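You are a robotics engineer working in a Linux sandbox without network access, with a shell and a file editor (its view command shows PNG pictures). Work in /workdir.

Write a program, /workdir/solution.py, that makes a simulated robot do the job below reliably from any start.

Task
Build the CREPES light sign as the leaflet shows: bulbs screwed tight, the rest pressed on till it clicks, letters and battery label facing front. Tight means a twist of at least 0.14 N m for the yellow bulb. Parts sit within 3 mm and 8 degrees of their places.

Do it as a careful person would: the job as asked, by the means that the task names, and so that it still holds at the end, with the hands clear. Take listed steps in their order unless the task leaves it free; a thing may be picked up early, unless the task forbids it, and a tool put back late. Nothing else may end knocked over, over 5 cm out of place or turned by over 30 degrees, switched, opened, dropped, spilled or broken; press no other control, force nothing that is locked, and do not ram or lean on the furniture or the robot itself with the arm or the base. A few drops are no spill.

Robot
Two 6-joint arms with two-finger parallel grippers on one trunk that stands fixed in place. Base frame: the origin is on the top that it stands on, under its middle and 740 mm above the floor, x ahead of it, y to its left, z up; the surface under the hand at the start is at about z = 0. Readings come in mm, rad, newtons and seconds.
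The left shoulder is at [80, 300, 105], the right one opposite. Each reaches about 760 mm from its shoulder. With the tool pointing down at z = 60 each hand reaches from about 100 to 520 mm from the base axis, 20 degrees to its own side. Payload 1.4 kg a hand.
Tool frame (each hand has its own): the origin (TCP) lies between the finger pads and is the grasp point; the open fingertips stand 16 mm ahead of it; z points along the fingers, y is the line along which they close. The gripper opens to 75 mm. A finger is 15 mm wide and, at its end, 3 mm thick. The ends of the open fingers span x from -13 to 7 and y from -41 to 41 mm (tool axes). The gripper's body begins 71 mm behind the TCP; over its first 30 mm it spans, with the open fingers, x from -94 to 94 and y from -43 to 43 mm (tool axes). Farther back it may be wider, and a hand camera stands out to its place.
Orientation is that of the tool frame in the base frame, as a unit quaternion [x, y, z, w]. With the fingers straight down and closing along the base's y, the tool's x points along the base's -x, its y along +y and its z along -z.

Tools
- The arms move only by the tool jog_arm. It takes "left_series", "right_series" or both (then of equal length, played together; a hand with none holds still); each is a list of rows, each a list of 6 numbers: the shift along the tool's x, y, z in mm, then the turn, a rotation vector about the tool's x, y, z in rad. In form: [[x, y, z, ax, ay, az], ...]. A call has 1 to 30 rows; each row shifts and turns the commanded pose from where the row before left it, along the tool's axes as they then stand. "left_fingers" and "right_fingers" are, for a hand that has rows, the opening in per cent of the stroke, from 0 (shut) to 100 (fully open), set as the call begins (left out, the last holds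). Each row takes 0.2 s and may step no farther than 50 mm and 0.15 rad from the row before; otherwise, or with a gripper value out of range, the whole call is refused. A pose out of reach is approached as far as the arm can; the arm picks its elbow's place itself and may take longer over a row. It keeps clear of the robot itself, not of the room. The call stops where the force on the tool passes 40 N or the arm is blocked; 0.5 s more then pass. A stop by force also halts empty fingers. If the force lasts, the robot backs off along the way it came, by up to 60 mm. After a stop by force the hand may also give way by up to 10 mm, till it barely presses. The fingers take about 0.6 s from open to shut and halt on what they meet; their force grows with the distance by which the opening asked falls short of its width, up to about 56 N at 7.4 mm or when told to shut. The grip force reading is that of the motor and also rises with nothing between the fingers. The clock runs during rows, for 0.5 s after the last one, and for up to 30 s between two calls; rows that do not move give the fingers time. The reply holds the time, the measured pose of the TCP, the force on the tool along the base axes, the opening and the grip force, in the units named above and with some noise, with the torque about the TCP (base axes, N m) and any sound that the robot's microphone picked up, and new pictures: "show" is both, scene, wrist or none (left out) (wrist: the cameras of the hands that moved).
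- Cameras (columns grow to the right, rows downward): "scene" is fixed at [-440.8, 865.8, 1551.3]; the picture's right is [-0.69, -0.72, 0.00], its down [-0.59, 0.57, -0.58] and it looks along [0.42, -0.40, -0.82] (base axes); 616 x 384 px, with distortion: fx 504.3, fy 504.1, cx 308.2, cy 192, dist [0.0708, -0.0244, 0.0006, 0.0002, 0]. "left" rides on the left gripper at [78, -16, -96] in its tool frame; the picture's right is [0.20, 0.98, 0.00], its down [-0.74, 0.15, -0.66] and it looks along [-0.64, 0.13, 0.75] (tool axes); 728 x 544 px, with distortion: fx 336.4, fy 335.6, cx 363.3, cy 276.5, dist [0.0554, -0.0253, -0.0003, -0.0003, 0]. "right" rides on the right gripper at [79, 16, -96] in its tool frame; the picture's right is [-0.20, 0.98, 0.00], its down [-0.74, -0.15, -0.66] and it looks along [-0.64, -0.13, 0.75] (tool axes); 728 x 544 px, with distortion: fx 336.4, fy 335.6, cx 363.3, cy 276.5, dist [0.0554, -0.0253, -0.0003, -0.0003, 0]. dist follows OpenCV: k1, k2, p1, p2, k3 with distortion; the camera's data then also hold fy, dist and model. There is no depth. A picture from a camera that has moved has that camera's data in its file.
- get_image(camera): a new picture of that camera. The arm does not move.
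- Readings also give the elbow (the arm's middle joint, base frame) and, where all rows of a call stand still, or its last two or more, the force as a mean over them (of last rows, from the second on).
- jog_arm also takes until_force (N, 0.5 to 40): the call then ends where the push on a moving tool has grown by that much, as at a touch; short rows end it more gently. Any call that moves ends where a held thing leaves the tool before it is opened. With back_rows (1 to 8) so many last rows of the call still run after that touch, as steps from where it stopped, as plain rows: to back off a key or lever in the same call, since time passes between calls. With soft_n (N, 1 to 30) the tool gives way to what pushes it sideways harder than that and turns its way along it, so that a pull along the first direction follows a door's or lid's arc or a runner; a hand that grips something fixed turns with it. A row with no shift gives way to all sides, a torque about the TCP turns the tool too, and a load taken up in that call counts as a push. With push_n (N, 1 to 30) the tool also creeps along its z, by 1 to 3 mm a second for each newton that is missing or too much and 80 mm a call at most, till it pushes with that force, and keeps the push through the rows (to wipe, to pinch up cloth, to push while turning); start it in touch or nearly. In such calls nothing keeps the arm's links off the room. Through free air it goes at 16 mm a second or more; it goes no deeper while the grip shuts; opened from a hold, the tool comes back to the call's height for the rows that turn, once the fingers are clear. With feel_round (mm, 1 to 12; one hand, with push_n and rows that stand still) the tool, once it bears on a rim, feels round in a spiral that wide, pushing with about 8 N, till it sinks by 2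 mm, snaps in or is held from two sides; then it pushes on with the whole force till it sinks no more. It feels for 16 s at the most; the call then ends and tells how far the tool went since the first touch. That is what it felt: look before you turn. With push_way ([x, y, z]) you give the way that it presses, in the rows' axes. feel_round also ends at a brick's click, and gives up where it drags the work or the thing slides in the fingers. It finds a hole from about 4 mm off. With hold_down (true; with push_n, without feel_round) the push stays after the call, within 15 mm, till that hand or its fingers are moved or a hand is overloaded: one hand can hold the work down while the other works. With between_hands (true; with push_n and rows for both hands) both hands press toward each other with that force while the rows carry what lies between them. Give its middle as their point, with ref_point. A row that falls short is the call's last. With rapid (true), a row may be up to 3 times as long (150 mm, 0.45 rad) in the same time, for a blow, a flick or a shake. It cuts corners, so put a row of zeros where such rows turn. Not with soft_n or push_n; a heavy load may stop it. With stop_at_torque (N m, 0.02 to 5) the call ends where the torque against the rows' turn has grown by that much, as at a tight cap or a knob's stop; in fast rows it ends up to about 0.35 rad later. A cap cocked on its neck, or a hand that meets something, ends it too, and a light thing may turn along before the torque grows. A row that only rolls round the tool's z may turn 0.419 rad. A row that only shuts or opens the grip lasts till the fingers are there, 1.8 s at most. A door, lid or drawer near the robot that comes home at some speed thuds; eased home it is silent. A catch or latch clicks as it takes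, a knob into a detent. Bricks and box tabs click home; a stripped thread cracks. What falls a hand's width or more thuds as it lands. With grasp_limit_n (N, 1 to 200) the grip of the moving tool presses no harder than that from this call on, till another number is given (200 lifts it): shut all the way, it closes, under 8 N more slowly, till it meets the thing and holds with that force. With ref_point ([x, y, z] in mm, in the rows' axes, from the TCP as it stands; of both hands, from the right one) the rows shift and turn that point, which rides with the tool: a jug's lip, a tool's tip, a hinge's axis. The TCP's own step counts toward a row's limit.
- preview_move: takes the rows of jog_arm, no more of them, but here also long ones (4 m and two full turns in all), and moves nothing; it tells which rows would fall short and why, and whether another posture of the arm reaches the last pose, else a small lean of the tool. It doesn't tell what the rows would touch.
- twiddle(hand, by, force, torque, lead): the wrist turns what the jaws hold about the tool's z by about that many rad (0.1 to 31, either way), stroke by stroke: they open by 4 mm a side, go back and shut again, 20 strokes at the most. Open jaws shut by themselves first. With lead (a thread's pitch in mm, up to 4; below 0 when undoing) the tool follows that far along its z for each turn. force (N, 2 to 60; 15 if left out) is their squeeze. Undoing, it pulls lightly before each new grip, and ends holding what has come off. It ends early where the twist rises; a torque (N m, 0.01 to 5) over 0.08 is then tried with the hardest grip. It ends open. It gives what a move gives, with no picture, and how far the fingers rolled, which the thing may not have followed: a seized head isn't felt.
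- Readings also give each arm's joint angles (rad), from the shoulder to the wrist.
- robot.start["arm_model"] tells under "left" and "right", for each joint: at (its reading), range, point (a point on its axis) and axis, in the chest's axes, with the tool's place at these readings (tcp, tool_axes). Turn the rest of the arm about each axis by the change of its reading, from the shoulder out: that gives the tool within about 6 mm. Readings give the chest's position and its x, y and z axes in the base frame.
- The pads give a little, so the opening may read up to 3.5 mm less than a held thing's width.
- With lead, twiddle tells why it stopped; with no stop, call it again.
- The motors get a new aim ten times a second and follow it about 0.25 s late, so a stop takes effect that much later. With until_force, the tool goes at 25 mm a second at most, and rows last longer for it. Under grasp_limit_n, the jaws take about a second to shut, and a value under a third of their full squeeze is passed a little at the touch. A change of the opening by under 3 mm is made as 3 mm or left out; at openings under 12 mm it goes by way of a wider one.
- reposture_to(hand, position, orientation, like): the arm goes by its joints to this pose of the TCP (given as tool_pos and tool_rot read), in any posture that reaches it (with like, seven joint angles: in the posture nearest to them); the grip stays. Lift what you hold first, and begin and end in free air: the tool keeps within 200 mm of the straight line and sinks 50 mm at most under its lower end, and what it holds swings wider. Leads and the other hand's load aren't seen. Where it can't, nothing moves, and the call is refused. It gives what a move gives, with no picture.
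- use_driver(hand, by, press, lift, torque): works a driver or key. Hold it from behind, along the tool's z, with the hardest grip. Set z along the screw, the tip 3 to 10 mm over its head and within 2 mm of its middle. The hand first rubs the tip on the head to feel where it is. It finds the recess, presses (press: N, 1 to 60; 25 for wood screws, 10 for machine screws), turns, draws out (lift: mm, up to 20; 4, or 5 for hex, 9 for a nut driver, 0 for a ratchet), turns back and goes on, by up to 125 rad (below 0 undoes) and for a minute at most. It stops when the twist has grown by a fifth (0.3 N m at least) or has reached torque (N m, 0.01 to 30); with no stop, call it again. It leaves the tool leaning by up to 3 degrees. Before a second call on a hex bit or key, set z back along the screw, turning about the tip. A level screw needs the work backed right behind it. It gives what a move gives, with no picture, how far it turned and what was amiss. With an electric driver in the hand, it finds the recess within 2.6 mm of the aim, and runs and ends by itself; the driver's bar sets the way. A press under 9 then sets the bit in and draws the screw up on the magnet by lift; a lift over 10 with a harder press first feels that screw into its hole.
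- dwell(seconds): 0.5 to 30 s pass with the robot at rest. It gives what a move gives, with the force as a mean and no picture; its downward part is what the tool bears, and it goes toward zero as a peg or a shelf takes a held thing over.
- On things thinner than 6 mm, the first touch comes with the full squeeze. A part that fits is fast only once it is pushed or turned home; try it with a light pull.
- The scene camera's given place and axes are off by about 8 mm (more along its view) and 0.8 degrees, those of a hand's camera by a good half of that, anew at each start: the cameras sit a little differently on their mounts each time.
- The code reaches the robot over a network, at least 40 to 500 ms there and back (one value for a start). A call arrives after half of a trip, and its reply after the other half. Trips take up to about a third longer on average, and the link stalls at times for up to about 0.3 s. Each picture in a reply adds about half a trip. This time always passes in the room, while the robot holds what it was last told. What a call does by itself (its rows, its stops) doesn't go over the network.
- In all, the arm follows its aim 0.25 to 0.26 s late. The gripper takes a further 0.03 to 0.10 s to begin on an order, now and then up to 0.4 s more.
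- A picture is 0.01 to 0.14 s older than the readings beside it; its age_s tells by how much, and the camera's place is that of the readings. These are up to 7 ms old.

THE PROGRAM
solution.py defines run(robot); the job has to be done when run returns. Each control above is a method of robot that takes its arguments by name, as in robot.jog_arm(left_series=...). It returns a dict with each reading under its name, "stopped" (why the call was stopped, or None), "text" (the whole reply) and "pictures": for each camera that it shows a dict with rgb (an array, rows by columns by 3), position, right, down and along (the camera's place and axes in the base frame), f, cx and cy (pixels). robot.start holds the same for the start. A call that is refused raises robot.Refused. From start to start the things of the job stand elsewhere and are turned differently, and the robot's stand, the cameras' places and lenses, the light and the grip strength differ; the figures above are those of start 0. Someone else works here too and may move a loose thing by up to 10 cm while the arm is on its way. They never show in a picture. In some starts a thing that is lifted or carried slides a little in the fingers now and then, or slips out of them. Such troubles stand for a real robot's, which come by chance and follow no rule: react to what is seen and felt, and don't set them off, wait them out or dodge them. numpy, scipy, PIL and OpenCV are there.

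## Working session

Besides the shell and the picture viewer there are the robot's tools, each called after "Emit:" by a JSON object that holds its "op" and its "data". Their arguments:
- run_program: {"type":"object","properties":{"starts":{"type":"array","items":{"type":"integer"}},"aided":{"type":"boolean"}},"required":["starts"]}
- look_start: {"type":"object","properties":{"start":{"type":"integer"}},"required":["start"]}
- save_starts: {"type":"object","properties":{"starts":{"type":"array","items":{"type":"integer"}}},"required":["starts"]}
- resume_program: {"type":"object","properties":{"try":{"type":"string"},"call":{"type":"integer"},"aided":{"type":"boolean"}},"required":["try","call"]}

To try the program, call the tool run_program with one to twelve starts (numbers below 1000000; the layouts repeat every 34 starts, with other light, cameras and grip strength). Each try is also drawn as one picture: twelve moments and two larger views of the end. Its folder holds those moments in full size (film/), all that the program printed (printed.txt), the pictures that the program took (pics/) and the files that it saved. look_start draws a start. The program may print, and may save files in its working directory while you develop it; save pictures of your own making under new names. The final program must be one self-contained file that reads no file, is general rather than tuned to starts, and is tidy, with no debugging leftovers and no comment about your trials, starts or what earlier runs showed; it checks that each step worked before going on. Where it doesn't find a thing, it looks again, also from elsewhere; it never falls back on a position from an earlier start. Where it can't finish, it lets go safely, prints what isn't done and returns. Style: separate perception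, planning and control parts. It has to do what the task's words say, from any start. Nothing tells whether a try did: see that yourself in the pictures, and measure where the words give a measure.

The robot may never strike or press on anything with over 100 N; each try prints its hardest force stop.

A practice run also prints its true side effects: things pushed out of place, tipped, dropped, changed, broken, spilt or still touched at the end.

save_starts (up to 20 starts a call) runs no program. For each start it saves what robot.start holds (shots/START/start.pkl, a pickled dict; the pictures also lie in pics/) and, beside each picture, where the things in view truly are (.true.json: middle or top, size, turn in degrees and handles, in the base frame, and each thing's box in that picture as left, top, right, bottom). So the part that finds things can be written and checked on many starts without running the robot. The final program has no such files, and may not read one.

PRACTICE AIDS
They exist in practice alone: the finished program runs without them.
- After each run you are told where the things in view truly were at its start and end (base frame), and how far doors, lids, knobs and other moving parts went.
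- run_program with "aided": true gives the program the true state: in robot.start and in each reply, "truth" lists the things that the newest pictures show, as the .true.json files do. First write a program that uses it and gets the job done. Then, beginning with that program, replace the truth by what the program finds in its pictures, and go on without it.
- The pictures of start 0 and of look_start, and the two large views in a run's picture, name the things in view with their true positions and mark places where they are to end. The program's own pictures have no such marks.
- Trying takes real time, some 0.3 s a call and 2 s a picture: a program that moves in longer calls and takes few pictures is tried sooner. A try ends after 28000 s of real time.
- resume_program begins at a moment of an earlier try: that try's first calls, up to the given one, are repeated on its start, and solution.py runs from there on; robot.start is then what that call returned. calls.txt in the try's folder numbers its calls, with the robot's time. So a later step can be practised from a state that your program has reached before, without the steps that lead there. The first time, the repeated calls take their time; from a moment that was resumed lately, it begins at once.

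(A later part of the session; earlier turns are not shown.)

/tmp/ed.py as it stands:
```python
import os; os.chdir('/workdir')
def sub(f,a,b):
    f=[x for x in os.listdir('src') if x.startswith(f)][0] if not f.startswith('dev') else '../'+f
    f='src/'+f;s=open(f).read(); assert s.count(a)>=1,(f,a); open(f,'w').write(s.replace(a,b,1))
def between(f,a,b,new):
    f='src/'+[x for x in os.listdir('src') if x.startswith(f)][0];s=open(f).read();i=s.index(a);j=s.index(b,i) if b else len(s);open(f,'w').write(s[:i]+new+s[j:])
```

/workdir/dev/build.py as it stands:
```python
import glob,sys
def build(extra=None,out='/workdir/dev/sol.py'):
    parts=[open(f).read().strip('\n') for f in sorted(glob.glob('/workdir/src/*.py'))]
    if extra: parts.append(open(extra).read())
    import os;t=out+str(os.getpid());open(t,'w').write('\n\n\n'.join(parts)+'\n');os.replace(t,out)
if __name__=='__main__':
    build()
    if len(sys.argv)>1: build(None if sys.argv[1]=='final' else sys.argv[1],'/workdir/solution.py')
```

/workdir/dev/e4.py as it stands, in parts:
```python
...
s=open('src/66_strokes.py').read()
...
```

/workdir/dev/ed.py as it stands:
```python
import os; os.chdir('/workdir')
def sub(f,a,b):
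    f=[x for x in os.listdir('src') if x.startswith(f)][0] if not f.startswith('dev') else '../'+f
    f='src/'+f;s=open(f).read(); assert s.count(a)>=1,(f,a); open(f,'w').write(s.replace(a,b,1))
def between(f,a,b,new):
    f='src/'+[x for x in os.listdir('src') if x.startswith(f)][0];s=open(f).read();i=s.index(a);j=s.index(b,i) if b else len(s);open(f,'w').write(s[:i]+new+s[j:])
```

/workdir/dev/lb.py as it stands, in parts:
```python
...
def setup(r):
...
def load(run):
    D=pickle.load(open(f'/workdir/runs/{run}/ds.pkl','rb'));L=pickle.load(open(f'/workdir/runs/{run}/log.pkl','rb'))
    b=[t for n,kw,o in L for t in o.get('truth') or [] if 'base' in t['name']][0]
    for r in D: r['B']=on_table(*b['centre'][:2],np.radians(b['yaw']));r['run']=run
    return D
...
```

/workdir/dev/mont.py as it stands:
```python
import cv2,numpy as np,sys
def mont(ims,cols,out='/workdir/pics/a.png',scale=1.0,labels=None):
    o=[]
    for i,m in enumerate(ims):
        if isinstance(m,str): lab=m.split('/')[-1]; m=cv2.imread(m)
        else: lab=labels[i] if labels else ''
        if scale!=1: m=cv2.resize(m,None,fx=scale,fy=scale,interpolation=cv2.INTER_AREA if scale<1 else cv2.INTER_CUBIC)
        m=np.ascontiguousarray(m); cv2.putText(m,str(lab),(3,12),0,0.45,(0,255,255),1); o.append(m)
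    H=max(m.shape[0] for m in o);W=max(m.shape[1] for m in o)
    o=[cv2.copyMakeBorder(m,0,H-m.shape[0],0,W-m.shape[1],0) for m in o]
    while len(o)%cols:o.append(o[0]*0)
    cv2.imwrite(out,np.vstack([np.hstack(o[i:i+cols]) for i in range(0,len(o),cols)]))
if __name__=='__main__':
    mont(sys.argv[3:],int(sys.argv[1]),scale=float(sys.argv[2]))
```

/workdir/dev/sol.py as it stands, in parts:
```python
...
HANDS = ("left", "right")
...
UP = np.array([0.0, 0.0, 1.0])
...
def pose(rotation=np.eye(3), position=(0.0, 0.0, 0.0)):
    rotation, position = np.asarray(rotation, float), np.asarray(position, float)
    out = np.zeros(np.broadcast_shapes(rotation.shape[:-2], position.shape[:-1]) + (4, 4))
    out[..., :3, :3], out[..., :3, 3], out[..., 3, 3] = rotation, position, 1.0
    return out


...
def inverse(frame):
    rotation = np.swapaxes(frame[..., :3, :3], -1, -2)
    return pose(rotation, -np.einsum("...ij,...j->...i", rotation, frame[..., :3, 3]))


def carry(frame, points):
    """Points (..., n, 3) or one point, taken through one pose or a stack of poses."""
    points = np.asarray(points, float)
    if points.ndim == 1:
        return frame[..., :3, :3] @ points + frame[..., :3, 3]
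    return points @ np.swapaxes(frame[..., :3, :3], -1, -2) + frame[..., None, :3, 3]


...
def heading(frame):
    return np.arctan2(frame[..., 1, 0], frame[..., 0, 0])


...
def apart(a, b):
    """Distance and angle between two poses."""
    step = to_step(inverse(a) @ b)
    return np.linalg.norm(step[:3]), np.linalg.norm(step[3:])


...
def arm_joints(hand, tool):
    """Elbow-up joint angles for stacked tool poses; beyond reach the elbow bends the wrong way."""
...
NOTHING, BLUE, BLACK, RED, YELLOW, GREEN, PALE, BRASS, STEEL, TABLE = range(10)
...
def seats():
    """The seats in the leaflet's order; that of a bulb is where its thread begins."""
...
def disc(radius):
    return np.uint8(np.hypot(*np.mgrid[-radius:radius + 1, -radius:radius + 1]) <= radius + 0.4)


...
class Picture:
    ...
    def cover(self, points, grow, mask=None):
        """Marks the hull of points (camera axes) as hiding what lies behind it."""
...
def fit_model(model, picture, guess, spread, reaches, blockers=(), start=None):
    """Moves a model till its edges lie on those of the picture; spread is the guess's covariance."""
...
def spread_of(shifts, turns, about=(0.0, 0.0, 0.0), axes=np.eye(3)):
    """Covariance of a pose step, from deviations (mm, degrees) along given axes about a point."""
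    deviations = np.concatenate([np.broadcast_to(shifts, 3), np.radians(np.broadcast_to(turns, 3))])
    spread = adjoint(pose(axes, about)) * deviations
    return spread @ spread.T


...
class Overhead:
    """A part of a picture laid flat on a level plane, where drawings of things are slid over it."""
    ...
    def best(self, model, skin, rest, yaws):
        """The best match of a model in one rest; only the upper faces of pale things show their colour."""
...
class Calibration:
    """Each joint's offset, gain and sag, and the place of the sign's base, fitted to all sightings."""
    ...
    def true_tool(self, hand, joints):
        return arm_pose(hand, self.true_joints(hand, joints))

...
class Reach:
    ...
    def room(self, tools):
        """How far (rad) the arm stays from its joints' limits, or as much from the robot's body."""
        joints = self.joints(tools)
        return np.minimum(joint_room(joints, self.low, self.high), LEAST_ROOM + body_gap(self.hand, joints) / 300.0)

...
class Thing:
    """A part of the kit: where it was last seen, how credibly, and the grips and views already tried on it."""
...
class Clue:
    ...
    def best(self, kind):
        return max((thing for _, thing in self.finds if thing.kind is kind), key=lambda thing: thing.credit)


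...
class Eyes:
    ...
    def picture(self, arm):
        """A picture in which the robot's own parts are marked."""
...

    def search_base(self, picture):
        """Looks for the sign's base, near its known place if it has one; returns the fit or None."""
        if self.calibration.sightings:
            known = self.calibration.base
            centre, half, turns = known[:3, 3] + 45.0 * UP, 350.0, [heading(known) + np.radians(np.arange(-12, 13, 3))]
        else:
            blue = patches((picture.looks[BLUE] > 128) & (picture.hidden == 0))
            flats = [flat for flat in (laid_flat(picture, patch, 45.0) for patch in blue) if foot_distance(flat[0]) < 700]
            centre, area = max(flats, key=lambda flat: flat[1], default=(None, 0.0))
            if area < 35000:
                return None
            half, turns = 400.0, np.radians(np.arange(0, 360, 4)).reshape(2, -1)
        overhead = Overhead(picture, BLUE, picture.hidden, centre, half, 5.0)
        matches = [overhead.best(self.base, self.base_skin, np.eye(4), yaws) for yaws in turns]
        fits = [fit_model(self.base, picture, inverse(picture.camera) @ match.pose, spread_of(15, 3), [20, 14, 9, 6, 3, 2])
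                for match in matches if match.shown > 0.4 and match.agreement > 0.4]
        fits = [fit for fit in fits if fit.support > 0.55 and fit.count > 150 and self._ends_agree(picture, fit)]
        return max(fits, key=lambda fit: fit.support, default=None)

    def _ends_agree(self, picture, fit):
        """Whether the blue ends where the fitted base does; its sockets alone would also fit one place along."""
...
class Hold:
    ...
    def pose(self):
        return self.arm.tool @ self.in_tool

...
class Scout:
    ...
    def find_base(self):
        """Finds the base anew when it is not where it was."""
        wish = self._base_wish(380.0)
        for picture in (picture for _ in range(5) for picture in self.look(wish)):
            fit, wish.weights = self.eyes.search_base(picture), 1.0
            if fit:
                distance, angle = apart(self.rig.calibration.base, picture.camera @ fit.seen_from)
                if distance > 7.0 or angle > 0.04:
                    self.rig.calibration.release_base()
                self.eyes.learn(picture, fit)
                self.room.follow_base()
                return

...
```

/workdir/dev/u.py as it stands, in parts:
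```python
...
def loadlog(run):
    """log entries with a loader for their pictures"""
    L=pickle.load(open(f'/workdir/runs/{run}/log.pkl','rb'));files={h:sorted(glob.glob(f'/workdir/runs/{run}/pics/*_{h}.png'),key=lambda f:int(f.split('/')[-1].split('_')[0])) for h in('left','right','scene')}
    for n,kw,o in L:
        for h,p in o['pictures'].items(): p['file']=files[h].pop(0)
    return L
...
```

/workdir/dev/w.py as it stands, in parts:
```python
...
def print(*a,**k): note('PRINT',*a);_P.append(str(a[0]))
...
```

View /workdir/pics/a.png

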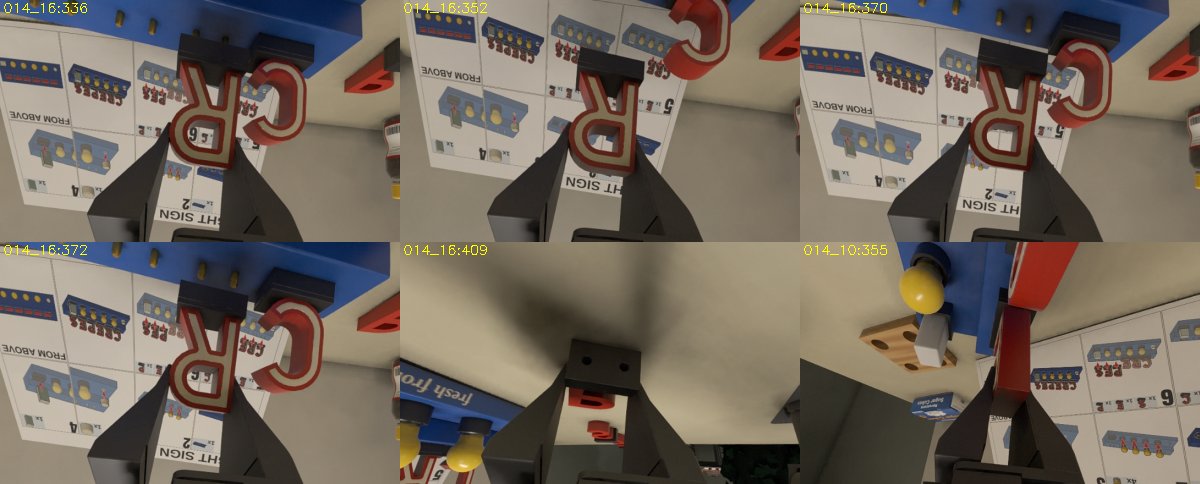

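```bash
cd /workdir/dev; cat > t18.py <<'E'
from u import *
import glob
for d in sorted(glob.glob('/workdir/runs/01[4-9]_*/ds.pkl')):
    run=d.split('/')[-2];D=pickle.load(open(d,'rb'));L=loadlog(run);C=Calibration();C.values=D[-1]['values'];n=0
    for h in HANDS:
        groups=[];cur=[]
        for i,(nm,kw,o) in enumerate(L):
            if o[h+'_finger_force']>8 and o[h+'_finger_gap']>10 and o.get('truth'):
                if h+'_series' not in kw: continue
                T=C.true_tool(h,arm_joints(h,pose(Rotation.from_quat(o[h+'_tool_rot']).as_matrix(),o[h+'_tool_pos'])))
                t=min(o['truth'],key=lambda t:norm(np.array(t['centre'])-T[:3,3]))
                if norm(np.array(t['centre'])-T[:3,3])<90: cur.append((i,t['name'],carry(inverse(T),np.array(t['centre'],float)),T,len(kw[h+'_series']),o[h+'_finger_force']))
            elif cur: groups.append(cur);cur=[]
        for g in groups:
            if len(g)<3: continue
            med=np.median([x[2] for x in g],0)
            for k,(i,name,p,T,rows,ff) in enumerate(g):
                n+=rows>8
                e=T[:3,:3]@(p-med)
                if norm(e)>5.5 and rows>8 and name==g[0][1]: print(run[4:],h[0],i,name[:9],rows,'F%d'%ff,e.round(),'next',(g[k+1][3][:3,:3]@(g[k+1][2]-med)).round() if k+1<len(g) else '',np.degrees(arm_joints(h,T)).round().astype(int))
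    print(run,n)
E
python3 t18.py
```

```text
start10 l 36 yellow bu 16 F11 [12.  8.  1.] next [29.  7. -0.] [63 16 95 70 90  4]
start10 l 37 yellow bu 15 F11 [29.  7. -0.] next  [ 72   5 108  67  91 -95]
start10 l 41 yellow bu 16 F13 [13.  8.  0.] next [29.  7. -0.] [63 16 95 69 90  4]
start10 l 42 yellow bu 15 F13 [29.  7. -0.] next  [ 72   5 108  67  90 -95]
start10 l 46 yellow bu 16 F12 [12.  7.  0.] next [28.  6. -1.] [63 16 96 68 90  4]
start10 l 47 yellow bu 15 F12 [28.  6. -1.] next  [ 72   5 109  66  90 -96]
start10 l 51 yellow bu 16 F13 [12.  8.  0.] next [28.  6. -0.] [63 16 96 68 90  4]
start10 l 52 yellow bu 15 F12 [28.  6. -0.] next  [ 72   5 109  66  90 -96]
start10 l 57 yellow bu 15 F14 [13. 18. -1.] next  [ 70  11 102  66  91 -55]
start10 l 123 yellow bu 16 F9 [11.  5.  0.] next [28.  9. -0.] [59 32 72 76 90  6]
start10 l 124 yellow bu 15 F9 [28.  9. -0.] next  [ 66  20  90  70  90 -96]
start10 l 128 yellow bu 16 F14 [11.  5.  1.] next [28.  9. -0.] [59 31 74 75 90  6]
start10 l 129 yellow bu 15 F15 [28.  9. -0.] next  [ 66  20  90  70  91 -95]
start10 l 133 yellow bu 16 F9 [10.  5.  0.] next [29. 10. -1.] [59 32 74 75 90  6]
start10 l 134 yellow bu 15 F8 [29. 10. -1.] next  [ 66  20  91  70  91 -95]
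start10 l 138 yellow bu 16 F12 [11.  5.  0.] next [29.  9. -0.] [59 32 74 75 90  6]
start10 l 139 yellow bu 15 F11 [29.  9. -0.] next  [ 66  20  92  69  91 -95]
start10 l 144 yellow bu 15 F13 [ 9. 16. -0.] next  [ 65  27  81  72  91 -50]
start10 l 355 letter e  13 F39 [14. 20. -9.] next [3. 1. 7.] [45 44 30 81 91  2]
start10 l 356 letter e  15 F39 [3. 1. 7.] next [ 2.  1. -2.] [-28 -19  68  89  91   2]
start10 l 363 letter e  11 F39 [ 7. -6.  3.] next [ 9. -7.  2.] [-26  17  91  54 101  32]
start10 r 79 yellow bu 16 F13 [ 8.  1. -0.] next [25.  8.  0.] [33 27 78 74 90 -4]
start10 r 80 yellow bu 15 F13 [25.  8.  0.] next  [26 16 94 70 90 97]
start10 r 84 yellow bu 16 F13 [ 8.  2. -0.] next [25.  8. -0.] [33 28 79 74 90 -4]
start10 r 85 yellow bu 15 F13 [25.  8. -0.] next  [26 16 95 69 90 98]
start10 r 89 yellow bu 16 F14 [ 9.  2. -0.] next [25.  8.  0.] [33 28 78 74 90 -4]
start10 r 90 yellow bu 15 F14 [25.  8.  0.] next  [26 16 96 69 91 97]
start10 r 94 yellow bu 16 F9 [ 8.  1. -0.] next [25.  8.  0.] [33 28 79 73 90 -4]
start10 r 95 yellow bu 15 F9 [25.  8.  0.] next  [26 16 96 68 91 98]
start10 r 100 yellow bu 15 F11 [ 9. 13. -0.] next  [27 24 86 70 91 50]
start10 r 110 yellow bu 17 F16 [ 11. -18.  -6.] next [ 0.  1. -0.] [22 33 29 86 90 -2]
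start10 r 168 yellow bu 16 F12 [10. -6. -0.] next [16. 11. -0.] [45 25 82 74 90 -7]
start10 r 169 yellow bu 15 F12 [16. 11. -0.] next  [37 14 97 69 90 94]
start10 r 173 yellow bu 16 F10 [10. -6. -0.] next [17. 11.  0.] [45 25 83 73 90 -7]
start10 r 174 yellow bu 15 F10 [17. 11.  0.] next  [37 14 98 68 90 94]
start10 r 178 yellow bu 16 F13 [10. -7. -0.] next [16. 11.  0.] [45 25 83 72 90 -7]
start10 r 179 yellow bu 15 F14 [16. 11.  0.] next  [37 14 98 68 90 94]
start10 r 183 yellow bu 16 F9 [10. -7.  0.] next [16. 11.  0.] [45 25 83 72 90 -6]
start10 r 184 yellow bu 15 F9 [16. 11.  0.] next  [37 14 99 67 90 94]
start10 r 188 yellow bu 16 F11 [ 9. -7. -0.] next [12.  8.  0.] [45 25 84 71 90 -7]
start10 r 189 yellow bu 15 F9 [12.  8.  0.] next  [38 19 93 68 90 63]
014_start10 65
start11 l 51 yellow bu 16 F13 [-2. -6. -0.] next [-3. -4.  0.] [19 21 88 71 90  4]
start11 l 56 yellow bu 16 F9 [-2. -6.  0.] next [-3. -5.  0.] [19 21 89 70 90  4]
start11 l 57 yellow bu 15 F9 [-3. -5.  0.] next  [ 27  10 103  67  90 -97]
start11 l 61 yellow bu 16 F14 [-2. -6. -0.] next [-3. -4.  0.] [19 21 89 70 89  3]
start11 l 66 yellow bu 16 F11 [-2. -6.  0.] next [-3. -4.  0.] [19 21 90 69 89  4]
start11 l 94 yellow bu 16 F13 [-3. -6.  0.] next [-3. -3. -0.] [31 29 77 75 90  1]
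start11 l 104 yellow bu 16 F9 [-3. -6.  0.] next [-4. -4. -0.] [31 29 78 73 90  1]
start11 l 105 yellow bu 15 F10 [-4. -4. -0.] next  [  38   16   96   68   90 -101]
start11 l 109 yellow bu 16 F16 [-4. -7.  0.] next [-4. -4.  1.] [30 29 79 73 89  1]
start11 l 110 yellow bu 15 F15 [-4. -4.  1.] next  [  38   17   96   68   89 -101]
start11 l 138 yellow bu 16 F12 [-4. -6.  0.] next [-5. -3.  0.] [39 40 59 81 89  4]
start11 l 139 yellow bu 15 F11 [-5. -3.  0.] next  [ 46  26  81  73  90 -98]
start11 l 143 yellow bu 16 F11 [-5. -7.  0.] next [-5. -4.  0.] [39 40 60 80 89  4]
start11 l 144 yellow bu 15 F11 [-5. -4.  0.] next  [ 46  26  81  73  89 -98]
start11 l 148 yellow bu 16 F13 [-5. -7.  0.] next [-6. -4.  0.] [39 40 60 80 89  4]
start11 l 149 yellow bu 15 F13 [-6. -4.  0.] next  [ 46  26  82  72  89 -98]
start11 l 153 yellow bu 16 F11 [-5. -8.  0.] next [-6. -4.  0.] [39 40 61 79 89  4]
start11 l 154 yellow bu 15 F12 [-6. -4.  0.] next  [ 46  26  82  72  89 -98]
start11 l 159 yellow bu 15 F8 [-1. -7. -0.] next  [ 45  34  71  75  89 -56]
start11 l 335 letter e  18 F42 [ 1. -3. -6.] next [ 3. -1. -1.] [  2 -21 115  88 128   5]
start11 l 399 letter e  17 F41 [-1.  1. -6.] next [-0.  1. -4.] [ 57  20 109   1  34 -34]
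start11 r 39 yellow bu 24 F16 [2. 3. 6.] next [ 1. -1.  1.] [ 54  58  19  68  68 -29]
start11 r 180 yellow bu 16 F10 [-7. -6. -0.] next [-6. -3.  0.] [42 39 61 77 90  2]
start11 r 181 yellow bu 15 F10 [-6. -3.  0.] next  [ 38  29  76  76  94 107]
start11 r 185 yellow bu 16 F14 [-7. -6. -0.] next [-6. -2.  0.] [42 39 61 76 90  2]
start11 r 186 yellow bu 15 F14 [-6. -2.  0.] next  [ 38  29  76  76  94 107]
start11 r 190 yellow bu 16 F9 [-7. -6. -1.] next [-6. -3. -0.] [42 39 62 76 90  2]
start11 r 191 yellow bu 15 F9 [-6. -3. -0.] next  [ 38  29  77  75  94 107]
start11 r 195 yellow bu 16 F12 [-7. -6. -1.] next [-6. -2.  0.] [42 38 63 75 90  2]
start11 r 196 yellow bu 15 F12 [-6. -2.  0.] next  [ 38  29  78  74  94 106]
start11 r 201 yellow bu 15 F14 [-3. -6.  0.] next  [38 34 71 73 94 66]
014_start11 66
start14 l 45 yellow bu 15 F13 [-6.  6. -0.] next  [  32   14   97   68   90 -103]
start14 l 50 yellow bu 15 F10 [-6.  6.  0.] next  [  33   14   98   68   90 -103]
start14 l 55 yellow bu 15 F14 [-7.  7. -0.] next  [  32   15   98   67   90 -103]
start14 l 60 yellow bu 15 F9 [-6.  6. -0.] next  [  32   14   99   67   90 -103]
start14 l 95 yellow bu 15 F9 [-5.  7. -0.] next  [  42   22   88   70   90 -104]
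start14 l 100 yellow bu 15 F13 [-5.  7. -0.] next  [  42   22   88   70   90 -104]
start14 l 105 yellow bu 15 F8 [-5.  7. -0.] next  [  42   22   89   69   90 -104]
start14 l 133 yellow bu 15 F11 [-3.  8.  0.] next  [  48   34   69   78   87 -108]
start14 l 137 yellow bu 16 F13 [4. 4. 0.] next [-3.  7. -0.] [44 44 52 80 90 -3]
start14 l 138 yellow bu 15 F13 [-3.  7. -0.] next  [  48   33   70   78   87 -108]
start14 l 143 yellow bu 15 F9 [-3.  8. -0.] next  [  48   33   70   77   87 -108]
start14 l 147 yellow bu 16 F14 [3. 5. 0.] next [-3.  7. -0.] [44 44 53 79 90 -3]
start14 l 148 yellow bu 15 F13 [-3.  7. -0.] next  [  48   33   71   77   87 -108]
start14 l 275 letter c  16 F49 [-11.   7.  -4.] next [ 1.  2. -1.] [ -4  39  44  86  94 -19]
start14 l 292 letter r  17 F49 [ 0.  6. -0.] next [-5.  0. -0.] [-9 28 63 87 89 -5]
start14 l 309 letter r  16 F50 [ 2. 10.  1.] next [-0.  2.  0.] [ 1 39 31 86 93  4]
start14 l 332 letter e  16 F50 [5. 8. 1.] next [-0.  1. -0.] [ 3 37 29 87 95  9]
start14 r 121 yellow bu 16 F18 [8. 7. 2.] next [ 1.  0. -0.] [ 20  43  36  88  92 -19]
start14 r 166 yellow bu 17 F16 [11.  6. -1.] next [ 1. -0.  0.] [ 11  15  83  82  90 -24]
start14 r 181 yellow bu 15 F9 [-3.  6. -0.] next  [31 25 82 73 90 96]
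start14 r 191 yellow bu 15 F11 [-3.  7. -0.] next  [31 25 83 72 90 95]
start14 r 196 yellow bu 15 F13 [-3.  7. -0.] next  [31 25 83 72 90 95]
start14 r 201 yellow bu 15 F12 [-4.  6. -0.] next  [31 29 78 73 90 75]
start14 r 234 battery p 17 F50 [5. 2. 0.] next [2. 1. 0.] [  1   4 112  71  49  -3]
014_start14 72
start15 l 48 yellow bu 16 F9 [ 4.  5. -0.] next [ 5.  3. -0.] [43 31 74 75 90  3]
start15 l 49 yellow bu 15 F8 [ 5.  3. -0.] next  [ 50  19  92  69  90 -99]
start15 l 53 yellow bu 16 F13 [ 5.  5. -0.] next [ 5.  3. -0.] [43 31 75 75 90  3]
start15 l 54 yellow bu 15 F14 [ 5.  3. -0.] next  [ 50  19  93  69  90 -99]
start15 l 58 yellow bu 16 F10 [ 5.  5. -0.] next [ 5.  3. -0.] [43 31 75 74 90  3]
start15 l 59 yellow bu 15 F9 [ 5.  3. -0.] next  [ 51  19  93  68  90 -99]
start15 l 88 yellow bu 16 F9 [ 7.  5. -0.] next [6. 2. 0.] [54 37 64 80 90  3]
start15 l 89 yellow bu 15 F9 [6. 2. 0.] next  [ 61  23  85  72  90 -99]
start15 l 93 yellow bu 16 F11 [ 7.  5. -0.] next [6. 2. 0.] [54 37 64 79 90  3]
start15 l 94 yellow bu 15 F11 [6. 2. 0.] next  [ 61  24  85  72  90 -99]
start15 l 103 yellow bu 16 F10 [ 6.  5. -0.] next [6. 3. 0.] [54 37 66 78 90  3]
start15 l 104 yellow bu 15 F10 [6. 3. 0.] next  [ 61  24  86  71  90 -99]
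start15 l 109 yellow bu 15 F14 [ 3.  5. -1.] next  [ 60  30  77  73  91 -62]
start15 l 277 letter c  15 F44 [ 1.  2. -5.] next [ 1.  2. -5.] [ 58  53  58   8  46 -20]
014_start15 55
start16 l 216 dimmer kn 20 F33 [-46.  12.  -4.] next [ 0.  0. -1.] [36 30 61 82 90 -6]
start16 l 336 letter r  23 F40 [-27.   3. -27.] next [-8. -5.  3.] [ 27  31  57  50 100  11]
start16 l 337 letter r  17 F40 [-8. -5.  3.] next [-8. -5.  7.] [-23 -20  66  80  96  13]
start16 l 344 letter r  12 F40 [-5. 14.  2.] next [-4. 14.  2.] [ -1  27  81  48 125  50]
start16 l 352 letter r  26 F43 [11. -8. 42.] next [  1.   9. -40.] [26 49 24 76 98 12]
start16 l 353 letter r  17 F43 [  1.   9. -40.] next [1. 9. 8.] [-27 -22  71  76  91  11]
start16 l 361 letter r  12 F43 [-18. -10.  -6.] next [-18. -10.  -4.] [ -4  20  90  42  74 -30]
start16 l 370 letter r  23 F43 [-3.  0. -7.] next [ 0.  0. -1.] [ 27  31  57  51 100  11]
start16 l 409 letter p  22 F43 [-5. 11. -8.] next [ 3. -1.  1.] [ 56  10 113  63 117 102]
start16 r 172 yellow bu 23 F16 [-20.  22.   0.] next [-0. -0. -1.] [10 17 81 82 90 15]
start16 r 183 yellow bu 16 F8 [-14.  21.   1.] next [-5. 20.  0.] [29 45 51 85 90 -4]
start16 r 184 yellow bu 15 F8 [-5. 20.  0.] next  [23 30 76 75 90 99]
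start16 r 188 yellow bu 16 F12 [-14.  22.   0.] next [-5. 20.  0.] [29 44 52 83 90 -4]
start16 r 189 yellow bu 15 F12 [-5. 20.  0.] next  [23 30 76 74 90 99]
start16 r 193 yellow bu 16 F15 [-14.  22.  -0.] next [-5. 20. -0.] [29 44 53 82 90 -4]
start16 r 194 yellow bu 15 F15 [-5. 20. -0.] next  [23 29 78 73 90 99]
start16 r 198 yellow bu 16 F11 [-14.  22.  -0.] next [-5. 20.  0.] [29 44 53 82 90 -3]
start16 r 199 yellow bu 15 F11 [-5. 20.  0.] next  [23 29 79 72 90 99]
start16 r 384 letter e  16 F41 [-14.  -6.  -8.] next [-9.  3.  8.] [55 36 63 46 63 56]
start16 r 385 letter e  15 F41 [-9.  3.  8.] next [-8.  3.  9.] [ 54  22 110 -17  57 -13]
014_start16 42
start2 l 91 yellow bu 15 F9 [-2. -5. -0.] next  [ 16  -4 117  67  90 -95]
start2 l 106 yellow bu 15 F14 [-2. -5.  0.] next  [ 16  -4 118  65  90 -95]
start2 l 111 yellow bu 15 F8 [-0. -6.  0.] next  [ 16  -1 116  64  90 -76]
start2 l 137 yellow bu 15 F8 [-4. -7. -0.] next  [  21   10  102   68   90 -100]
start2 l 142 yellow bu 15 F12 [-4. -6.  0.] next  [  21   10  102   68   90 -100]
start2 l 147 yellow bu 15 F13 [-3. -6. -0.] next  [  21    9  103   67   90 -100]
start2 l 152 yellow bu 15 F12 [-4. -6. -0.] next  [  21    9  104   66   90 -100]
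start2 l 184 yellow bu 15 F11 [-5. -7.  0.] next  [  24   24   84   72   91 -101]
start2 l 189 yellow bu 15 F9 [-5. -7. -0.] next  [  24   24   84   71   91 -102]
start2 l 194 yellow bu 15 F11 [-5. -8. -0.] next  [  24   24   85   71   90 -102]
start2 l 204 yellow bu 15 F12 [ 0. -8. -0.] next  [ 23  31  76  73  90 -66]
start2 r 169 yellow bu 18 F17 [-2. -9.  3.] next [-0.  0. -0.] [ 27  23  31  79 123  63]
start2 r 229 battery p 16 F40 [-5.  4. -3.] next [-2. -3. -4.] [ 57 -15 100  84  76  65]
start2 r 230 battery p 16 F40 [-2. -3. -4.] next [-1. -3. -4.] [ 35  20 119  31  32 101]
start2 r 262 letter c  16 F41 [-4. -3. -4.] next [-4. -2.  0.] [ 41  12 104  38  51  37]
014_start2 62
start4 l 296 battery p 17 F45 [ 6. -8. -0.] next [ 2.  0. -3.] [ 30  27  83  82  52 -18]
start4 l 386 letter r  19 F43 [ 9. -3. -0.] next [4. 1. 1.] [ 20   5 112  40  50  40]
start4 l 469 letter e  19 F43 [12. -3. -2.] next [ 8. -2.  1.] [ 28  25  51  88  51 -15]
start4 l 470 letter e  19 F42 [ 8. -2.  1.] next [ 8. -3.  1.] [ -7  29 115  80  30  41]
start4 r 37 yellow bu 16 F9 [ 5. -6. -0.] next [ 3. -8.  0.] [40 43 54 83 90  0]
start4 r 38 yellow bu 15 F8 [ 3. -8.  0.] next  [ 34  28  79  74  89 102]
start4 r 42 yellow bu 16 F13 [ 6. -7.  0.] next [ 3. -8. -0.] [41 43 55 83 90  0]
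start4 r 43 yellow bu 15 F13 [ 3. -8. -0.] next  [ 35  27  80  73  90 103]
start4 r 47 yellow bu 16 F9 [ 6. -7. -0.] next [ 3. -9. -0.] [41 43 55 82 90  0]
start4 r 48 yellow bu 15 F10 [ 3. -9. -0.] next  [ 35  27  80  72  90 103]
start4 r 52 yellow bu 16 F13 [ 5. -6. -0.] next [ 3. -8.  0.] [41 43 56 81 90  0]
start4 r 53 yellow bu 15 F13 [ 3. -8.  0.] next  [ 34  28  81  72  90 103]
start4 r 58 yellow bu 15 F8 [ 6. -6.  0.] next  [35 32 75 73 90 80]
start4 r 80 yellow bu 16 F9 [ 4. -6.  0.] next [ 3. -9.  0.] [32 31 73 76 90 -3]
start4 r 81 yellow bu 15 F9 [ 3. -9.  0.] next  [25 19 91 70 90 98]
start4 r 90 yellow bu 16 F9 [ 4. -6.  0.] next [ 3. -8. -0.] [32 31 74 75 90 -4]
start4 r 91 yellow bu 15 F9 [ 3. -8. -0.] next  [25 19 92 69 90 98]
start4 r 95 yellow bu 16 F8 [ 4. -5. -0.] next [ 2. -7.  0.] [32 31 75 74 90 -4]
start4 r 96 yellow bu 15 F8 [ 2. -7.  0.] next  [25 19 93 68 90 98]
start4 r 100 yellow bu 16 F10 [ 4. -5.  0.] next [ 2. -8. -0.] [32 31 75 74 90 -4]
start4 r 101 yellow bu 15 F10 [ 2. -8. -0.] next  [25 19 93 68 89 98]
start4 r 125 yellow bu 16 F8 [ 3. -5. -0.] next [ 1. -8.  0.] [22 24 84 72 90 -4]
start4 r 126 yellow bu 15 F8 [ 1. -8.  0.] next  [ 14  12 100  68  90  97]
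start4 r 130 yellow bu 16 F14 [ 3. -5. -0.] next [ 1. -9.  1.] [22 24 85 71 90 -4]
start4 r 131 yellow bu 15 F14 [ 1. -9.  1.] next  [ 14  12 100  67  90  96]
start4 r 135 yellow bu 16 F9 [ 3. -5. -0.] next [ 1. -8.  0.] [22 24 85 71 90 -4]
start4 r 136 yellow bu 15 F9 [ 1. -8.  0.] next  [ 14  13 101  67  90  97]
start4 r 140 yellow bu 16 F13 [ 3. -6. -0.] next [ 1. -8.  0.] [22 24 86 70 90 -4]
start4 r 141 yellow bu 15 F13 [ 1. -8.  0.] next  [ 14  12 102  66  90  97]
start4 r 146 yellow bu 15 F11 [ 4. -7.  0.] next  [14 16 97 66 90 74]
start4 r 169 yellow bu 16 F13 [ 1. -6.  0.] next [-1. -8.  0.] [ 9 20 89 71 90 -2]
start4 r 170 yellow bu 15 F14 [-1. -8.  0.] next  [  1   8 104  67  90  99]
start4 r 174 yellow bu 16 F9 [ 1. -6. -0.] next [-1. -9.  0.] [ 9 20 90 70 90 -2]
start4 r 175 yellow bu 15 F9 [-1. -9.  0.] next  [  1   8 105  67  90  99]
start4 r 179 yellow bu 16 F13 [ 1. -7. -0.] next [-1. -9.  0.] [ 9 20 90 70 90 -2]
start4 r 180 yellow bu 15 F13 [-1. -9.  0.] next  [  1   8 105  67  90  99]
start4 r 184 yellow bu 16 F10 [ 1. -7.  0.] next [-1. -8.  1.] [ 9 20 91 69 90 -2]
start4 r 185 yellow bu 15 F10 [-1. -8.  1.] next  [  1   8 105  66  90  99]
start4 r 190 yellow bu 15 F12 [ 4. -6.  0.] next  [ 2 15 98 67 91 56]
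014_start4 67
start6 r 31 yellow bu 20 F16 [-2. 15.  0.] next [ 1. -0. -0.] [ 3 21 77 81 88  6]
start6 r 85 yellow bu 15 F14 [-3. 11.  0.] next  [19 24 84 72 90 94]
start6 r 95 yellow bu 15 F13 [-3. 11.  0.] next  [19 24 85 71 90 95]
start6 r 100 yellow bu 15 F8 [-3. 12.  1.] next  [19 24 86 71 90 94]
start6 r 105 yellow bu 15 F12 [-6.  4.  0.] next  [21 32 74 75 90 49]
start6 r 128 yellow bu 15 F15 [-3.  8.  0.] next  [ 23   9 103  68  90  93]
start6 r 133 yellow bu 15 F11 [-3.  8.  0.] next  [ 23   9 103  67  90  93]
start6 r 138 yellow bu 15 F16 [-3.  7.  0.] next  [ 23   9 104  67  90  93]
start6 r 143 yellow bu 15 F11 [-3.  8. -0.] next  [ 23  10 104  66  90  93]
start6 r 171 yellow bu 15 F8 [-3.  5.  0.] next  [ 27  -3 116  67  90  87]
start6 r 176 yellow bu 15 F14 [-3.  5.  0.] next  [ 28  -4 117  67  90  88]
start6 r 186 yellow bu 15 F13 [-3.  5.  0.] next  [ 28  -3 118  66  90  88]
014_start6 56
start7 l 37 yellow bu 16 F12 [ 5.  8. -0.] next [1. 5. 0.] [33 47 46 82 91  0]
start7 l 42 yellow bu 16 F12 [5. 8. 0.] next [1. 4. 1.] [33 48 46 82 91  0]
start7 l 47 yellow bu 16 F10 [5. 8. 0.] next [ 1.  4. -0.] [33 47 48 80 90  0]
start7 l 57 yellow bu 16 F13 [ 5.  8. -1.] next [ 0.  3. -0.] [33 46 50 78 90  0]
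start7 l 128 yellow bu 16 F14 [ 5.  6. -0.] next [2. 4. 0.] [48 25 83 72 90  4]
start7 l 133 yellow bu 16 F12 [ 5.  5. -0.] next [2. 3. 0.] [48 25 83 71 90  4]
start7 l 138 yellow bu 16 F11 [4. 4. 0.] next [ 3.  5. -0.] [48 25 84 71 90  4]
start7 l 139 yellow bu 15 F11 [ 3.  5. -0.] next  [ 56  14  99  66  90 -97]
start7 l 143 yellow bu 16 F15 [ 5.  5. -0.] next [ 1.  4. -0.] [48 25 84 70 90  4]
start7 l 148 yellow bu 16 F13 [ 4.  4. -0.] next [ 2.  4. -0.] [48 25 85 70 90  4]
start7 l 356 letter e  23 F39 [ 4. 10.  4.] next [-0.  1. -0.] [23 14 70 85 87  0]
start7 l 391 letter p  24 F39 [1. 9. 4.] next [0. 1. 1.] [19 16 66 86 88  5]
start7 r 72 yellow bu 19 F15 [10.  9.  3.] next [1. 0. 1.] [ 28  43  29  87  92 -13]
start7 r 258 battery p 16 F40 [6. 5. 6.] next [ 9.  1. -1.] [ -8   4 111  70  48   1]
start7 r 259 battery p 16 F40 [ 9.  1. -1.] next [ 9.  1. -1.] [ -3   5 115  64  36 -96]
start7 r 325 letter r  16 F40 [6. 5. 6.] next [ 8.  1. -1.] [ -5   2 114  75  46  -7]
start7 r 326 letter r  15 F39 [ 8.  1. -1.] next [ 8.  1. -0.] [ -4   5 116  65  35 -97]
014_start7 57
start8 l 406 letter p  16 F41 [ 7.  3. -3.] next [ 3. -6. -4.] [10 40 30 88 93 12]
start8 l 407 letter p  15 F41 [ 3. -6. -4.] next [ 2. -2. -0.] [ 37  34  44  87  74 -50]
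start8 l 414 letter p  13 F41 [28. 18.  7.] next  [ 74  23  82  68  71 -76]
014_start8 65
```

```bash
cd /workdir/dev; python3 build.py; cat > t19.py <<'E'
from lb import *
D=load('014_start16');L=loadlog('014_start16');r0=[r for r in D if r['i']==336][0];mount=[r for r in D if r['hand']=='right'][-1]['mount'];ims=[]
def rec(i):
    o=L[i][2];q={h:arm_joints(h,pose(Rotation.from_quat(o[h+'_tool_rot']).as_matrix(),o[h+'_tool_pos'])) for h in HANDS}
    return {**r0,'hand':'right','joints':q['right'],'other':q['left'],'gap':o['right_finger_gap'],'mount':mount,'pic':o['pictures']['right'],'hold':None}
if __name__=='__main__':
  for i in range(338,343):
    E,p,others=setup(rec(i));C=E.calibration;known=C.base
    ov=Overhead(p,BLUE,p.hidden,known[:3,3]+45*UP,350.,5.);m=ov.best(E.base,E.base_skin,np.eye(4),heading(known)+np.radians(np.arange(-12,13,3)))
    f=fit_model(E.base,p,inverse(p.camera)@m.pose,spread_of(15,3),[20,14,9,6,3,2])
    g=fit_model(E.base,p,inverse(p.camera)@m.pose,spread_of(15,3),[20,14,9,6,3,2],[(a,inverse(p.camera)@m.pose@inverse(known)@b) for a,b in others])
    print(i,'%.2f %.2f'%(m.shown,m.agreement),np.round(apart(m.pose,known),2),'%.2f/%d %.2f/%d'%(f.support,f.count,g.support,g.count),np.round(apart(p.camera@g.seen_from,known),2),E._ends_agree(p,g))
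    ims.append(np.uint8(p.rgb[:440,:,::-1]))
  mont(ims,3,scale=0.5)
E
python3 t19.py
```

```text
338 0.99 0.54 [5. 0.] 0.47/610 0.69/575 [2.52 0.01] False
339 0.93 0.45 [5. 0.] 0.53/621 0.75/590 [2.89 0.01] True
340 0.95 0.40 [5. 0.] 0.51/768 0.68/741 [1.02 0.01] True
341 0.83 0.52 [7.07 0.  ] 0.40/499 0.60/457 [2.87 0.01] False
342 0.47 0.43 [5. 0.] 0.49/342 0.63/328 [6.87 0.02] True
```

```bash
cd /workdir/dev; python3 - <<'E'
from ed import *
sub('75','''    def search_base(self, picture):
        """Looks for the sign's base, near its known place if it has one; returns the fit or None."""''','''    def search_base(self, picture, standing=()):
        """Looks for the base, with some parts standing on it, near its known place if it has one; returns a fit or None."""''')
sub('75','''        overhead = Overhead(picture, BLUE, picture.hidden, centre, half, 5.0)
        matches = [overhead.best(self.base, self.base_skin, np.eye(4), yaws) for yaws in turns]
''','''        on_top = cv2.dilate(np.uint8(picture.looks[[RED, YELLOW]].max(0) > 128), disc(3)) * bool(standing)
        overhead = Overhead(picture, BLUE, picture.hidden | on_top, centre, half, 5.0)
        matches = [overhead.best(self.base, self.base_skin, np.eye(4), yaws) for yaws in turns]
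        for thing in standing:
            picture.cover(carry(inverse(picture.camera) @ matches[0].pose @ thing.seat.frame, thing.kind.shell), 6)
''')
sub('81','''            fit, wish.weights = self.eyes.search_base(picture), 1.0
''','''            fit, wish.weights = self.eyes.search_base(picture, [thing for thing in self.room.things if thing.seat]), 1.0
''')
E
python3 build.py; cat > t20.py <<'E'
from t19 import *
for i in list(range(338,343))+list(range(355,360)):
  for off in ((0,0,0),(70,-60,0.1)):
    E,p,others=setup(rec(i));C=E.calibration;known=C.base
    st=[Thing(K[n],T,seat=min(seats(),key=lambda s:norm((known@s.frame-T)[:3,3]))) for n,T,s in r0['things'] if s]
    C.values[-3:]+=off
    f=E.search_base(p,st)
    print(i,f and ('%.2f/%d'%(f.support,f.count),np.round(apart(p.camera@f.seen_from,known),2)),end=' | ')
  print()
E
python3 t20.py
```

```text
338 ('0.81/493', array([2.49, 0.01])) | 338 ('0.73/534', array([2.51, 0.01])) | 
339 ('0.84/488', array([2.88, 0.01])) | 339 ('0.80/543', array([2.88, 0.01])) | 
340 ('0.70/581', array([0.94, 0.  ])) | 340 ('0.70/582', array([0.94, 0.  ])) | 
341 ('0.70/409', array([2.92, 0.01])) | 341 ('0.69/410', array([2.93, 0.01])) | 
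342 ('0.60/233', array([7.01, 0.02])) | 342 ('0.63/234', array([6.98, 0.02])) | 
355 ('0.78/483', array([2.52, 0.01])) | 355 ('0.70/526', array([2.54, 0.01])) | 
356 ('0.85/487', array([2.92, 0.01])) | 356 ('0.80/539', array([2.9 , 0.01])) | 
357 ('0.69/581', array([2.49, 0.01])) | 357 ('0.69/592', array([2.5 , 0.01])) | 
358 ('0.72/427', array([2.05, 0.01])) | 358 ('0.72/428', array([2.04, 0.01])) | 
359 ('0.69/235', array([5.75, 0.01])) | 359 ('0.68/238', array([5.77, 0.01])) | 
```

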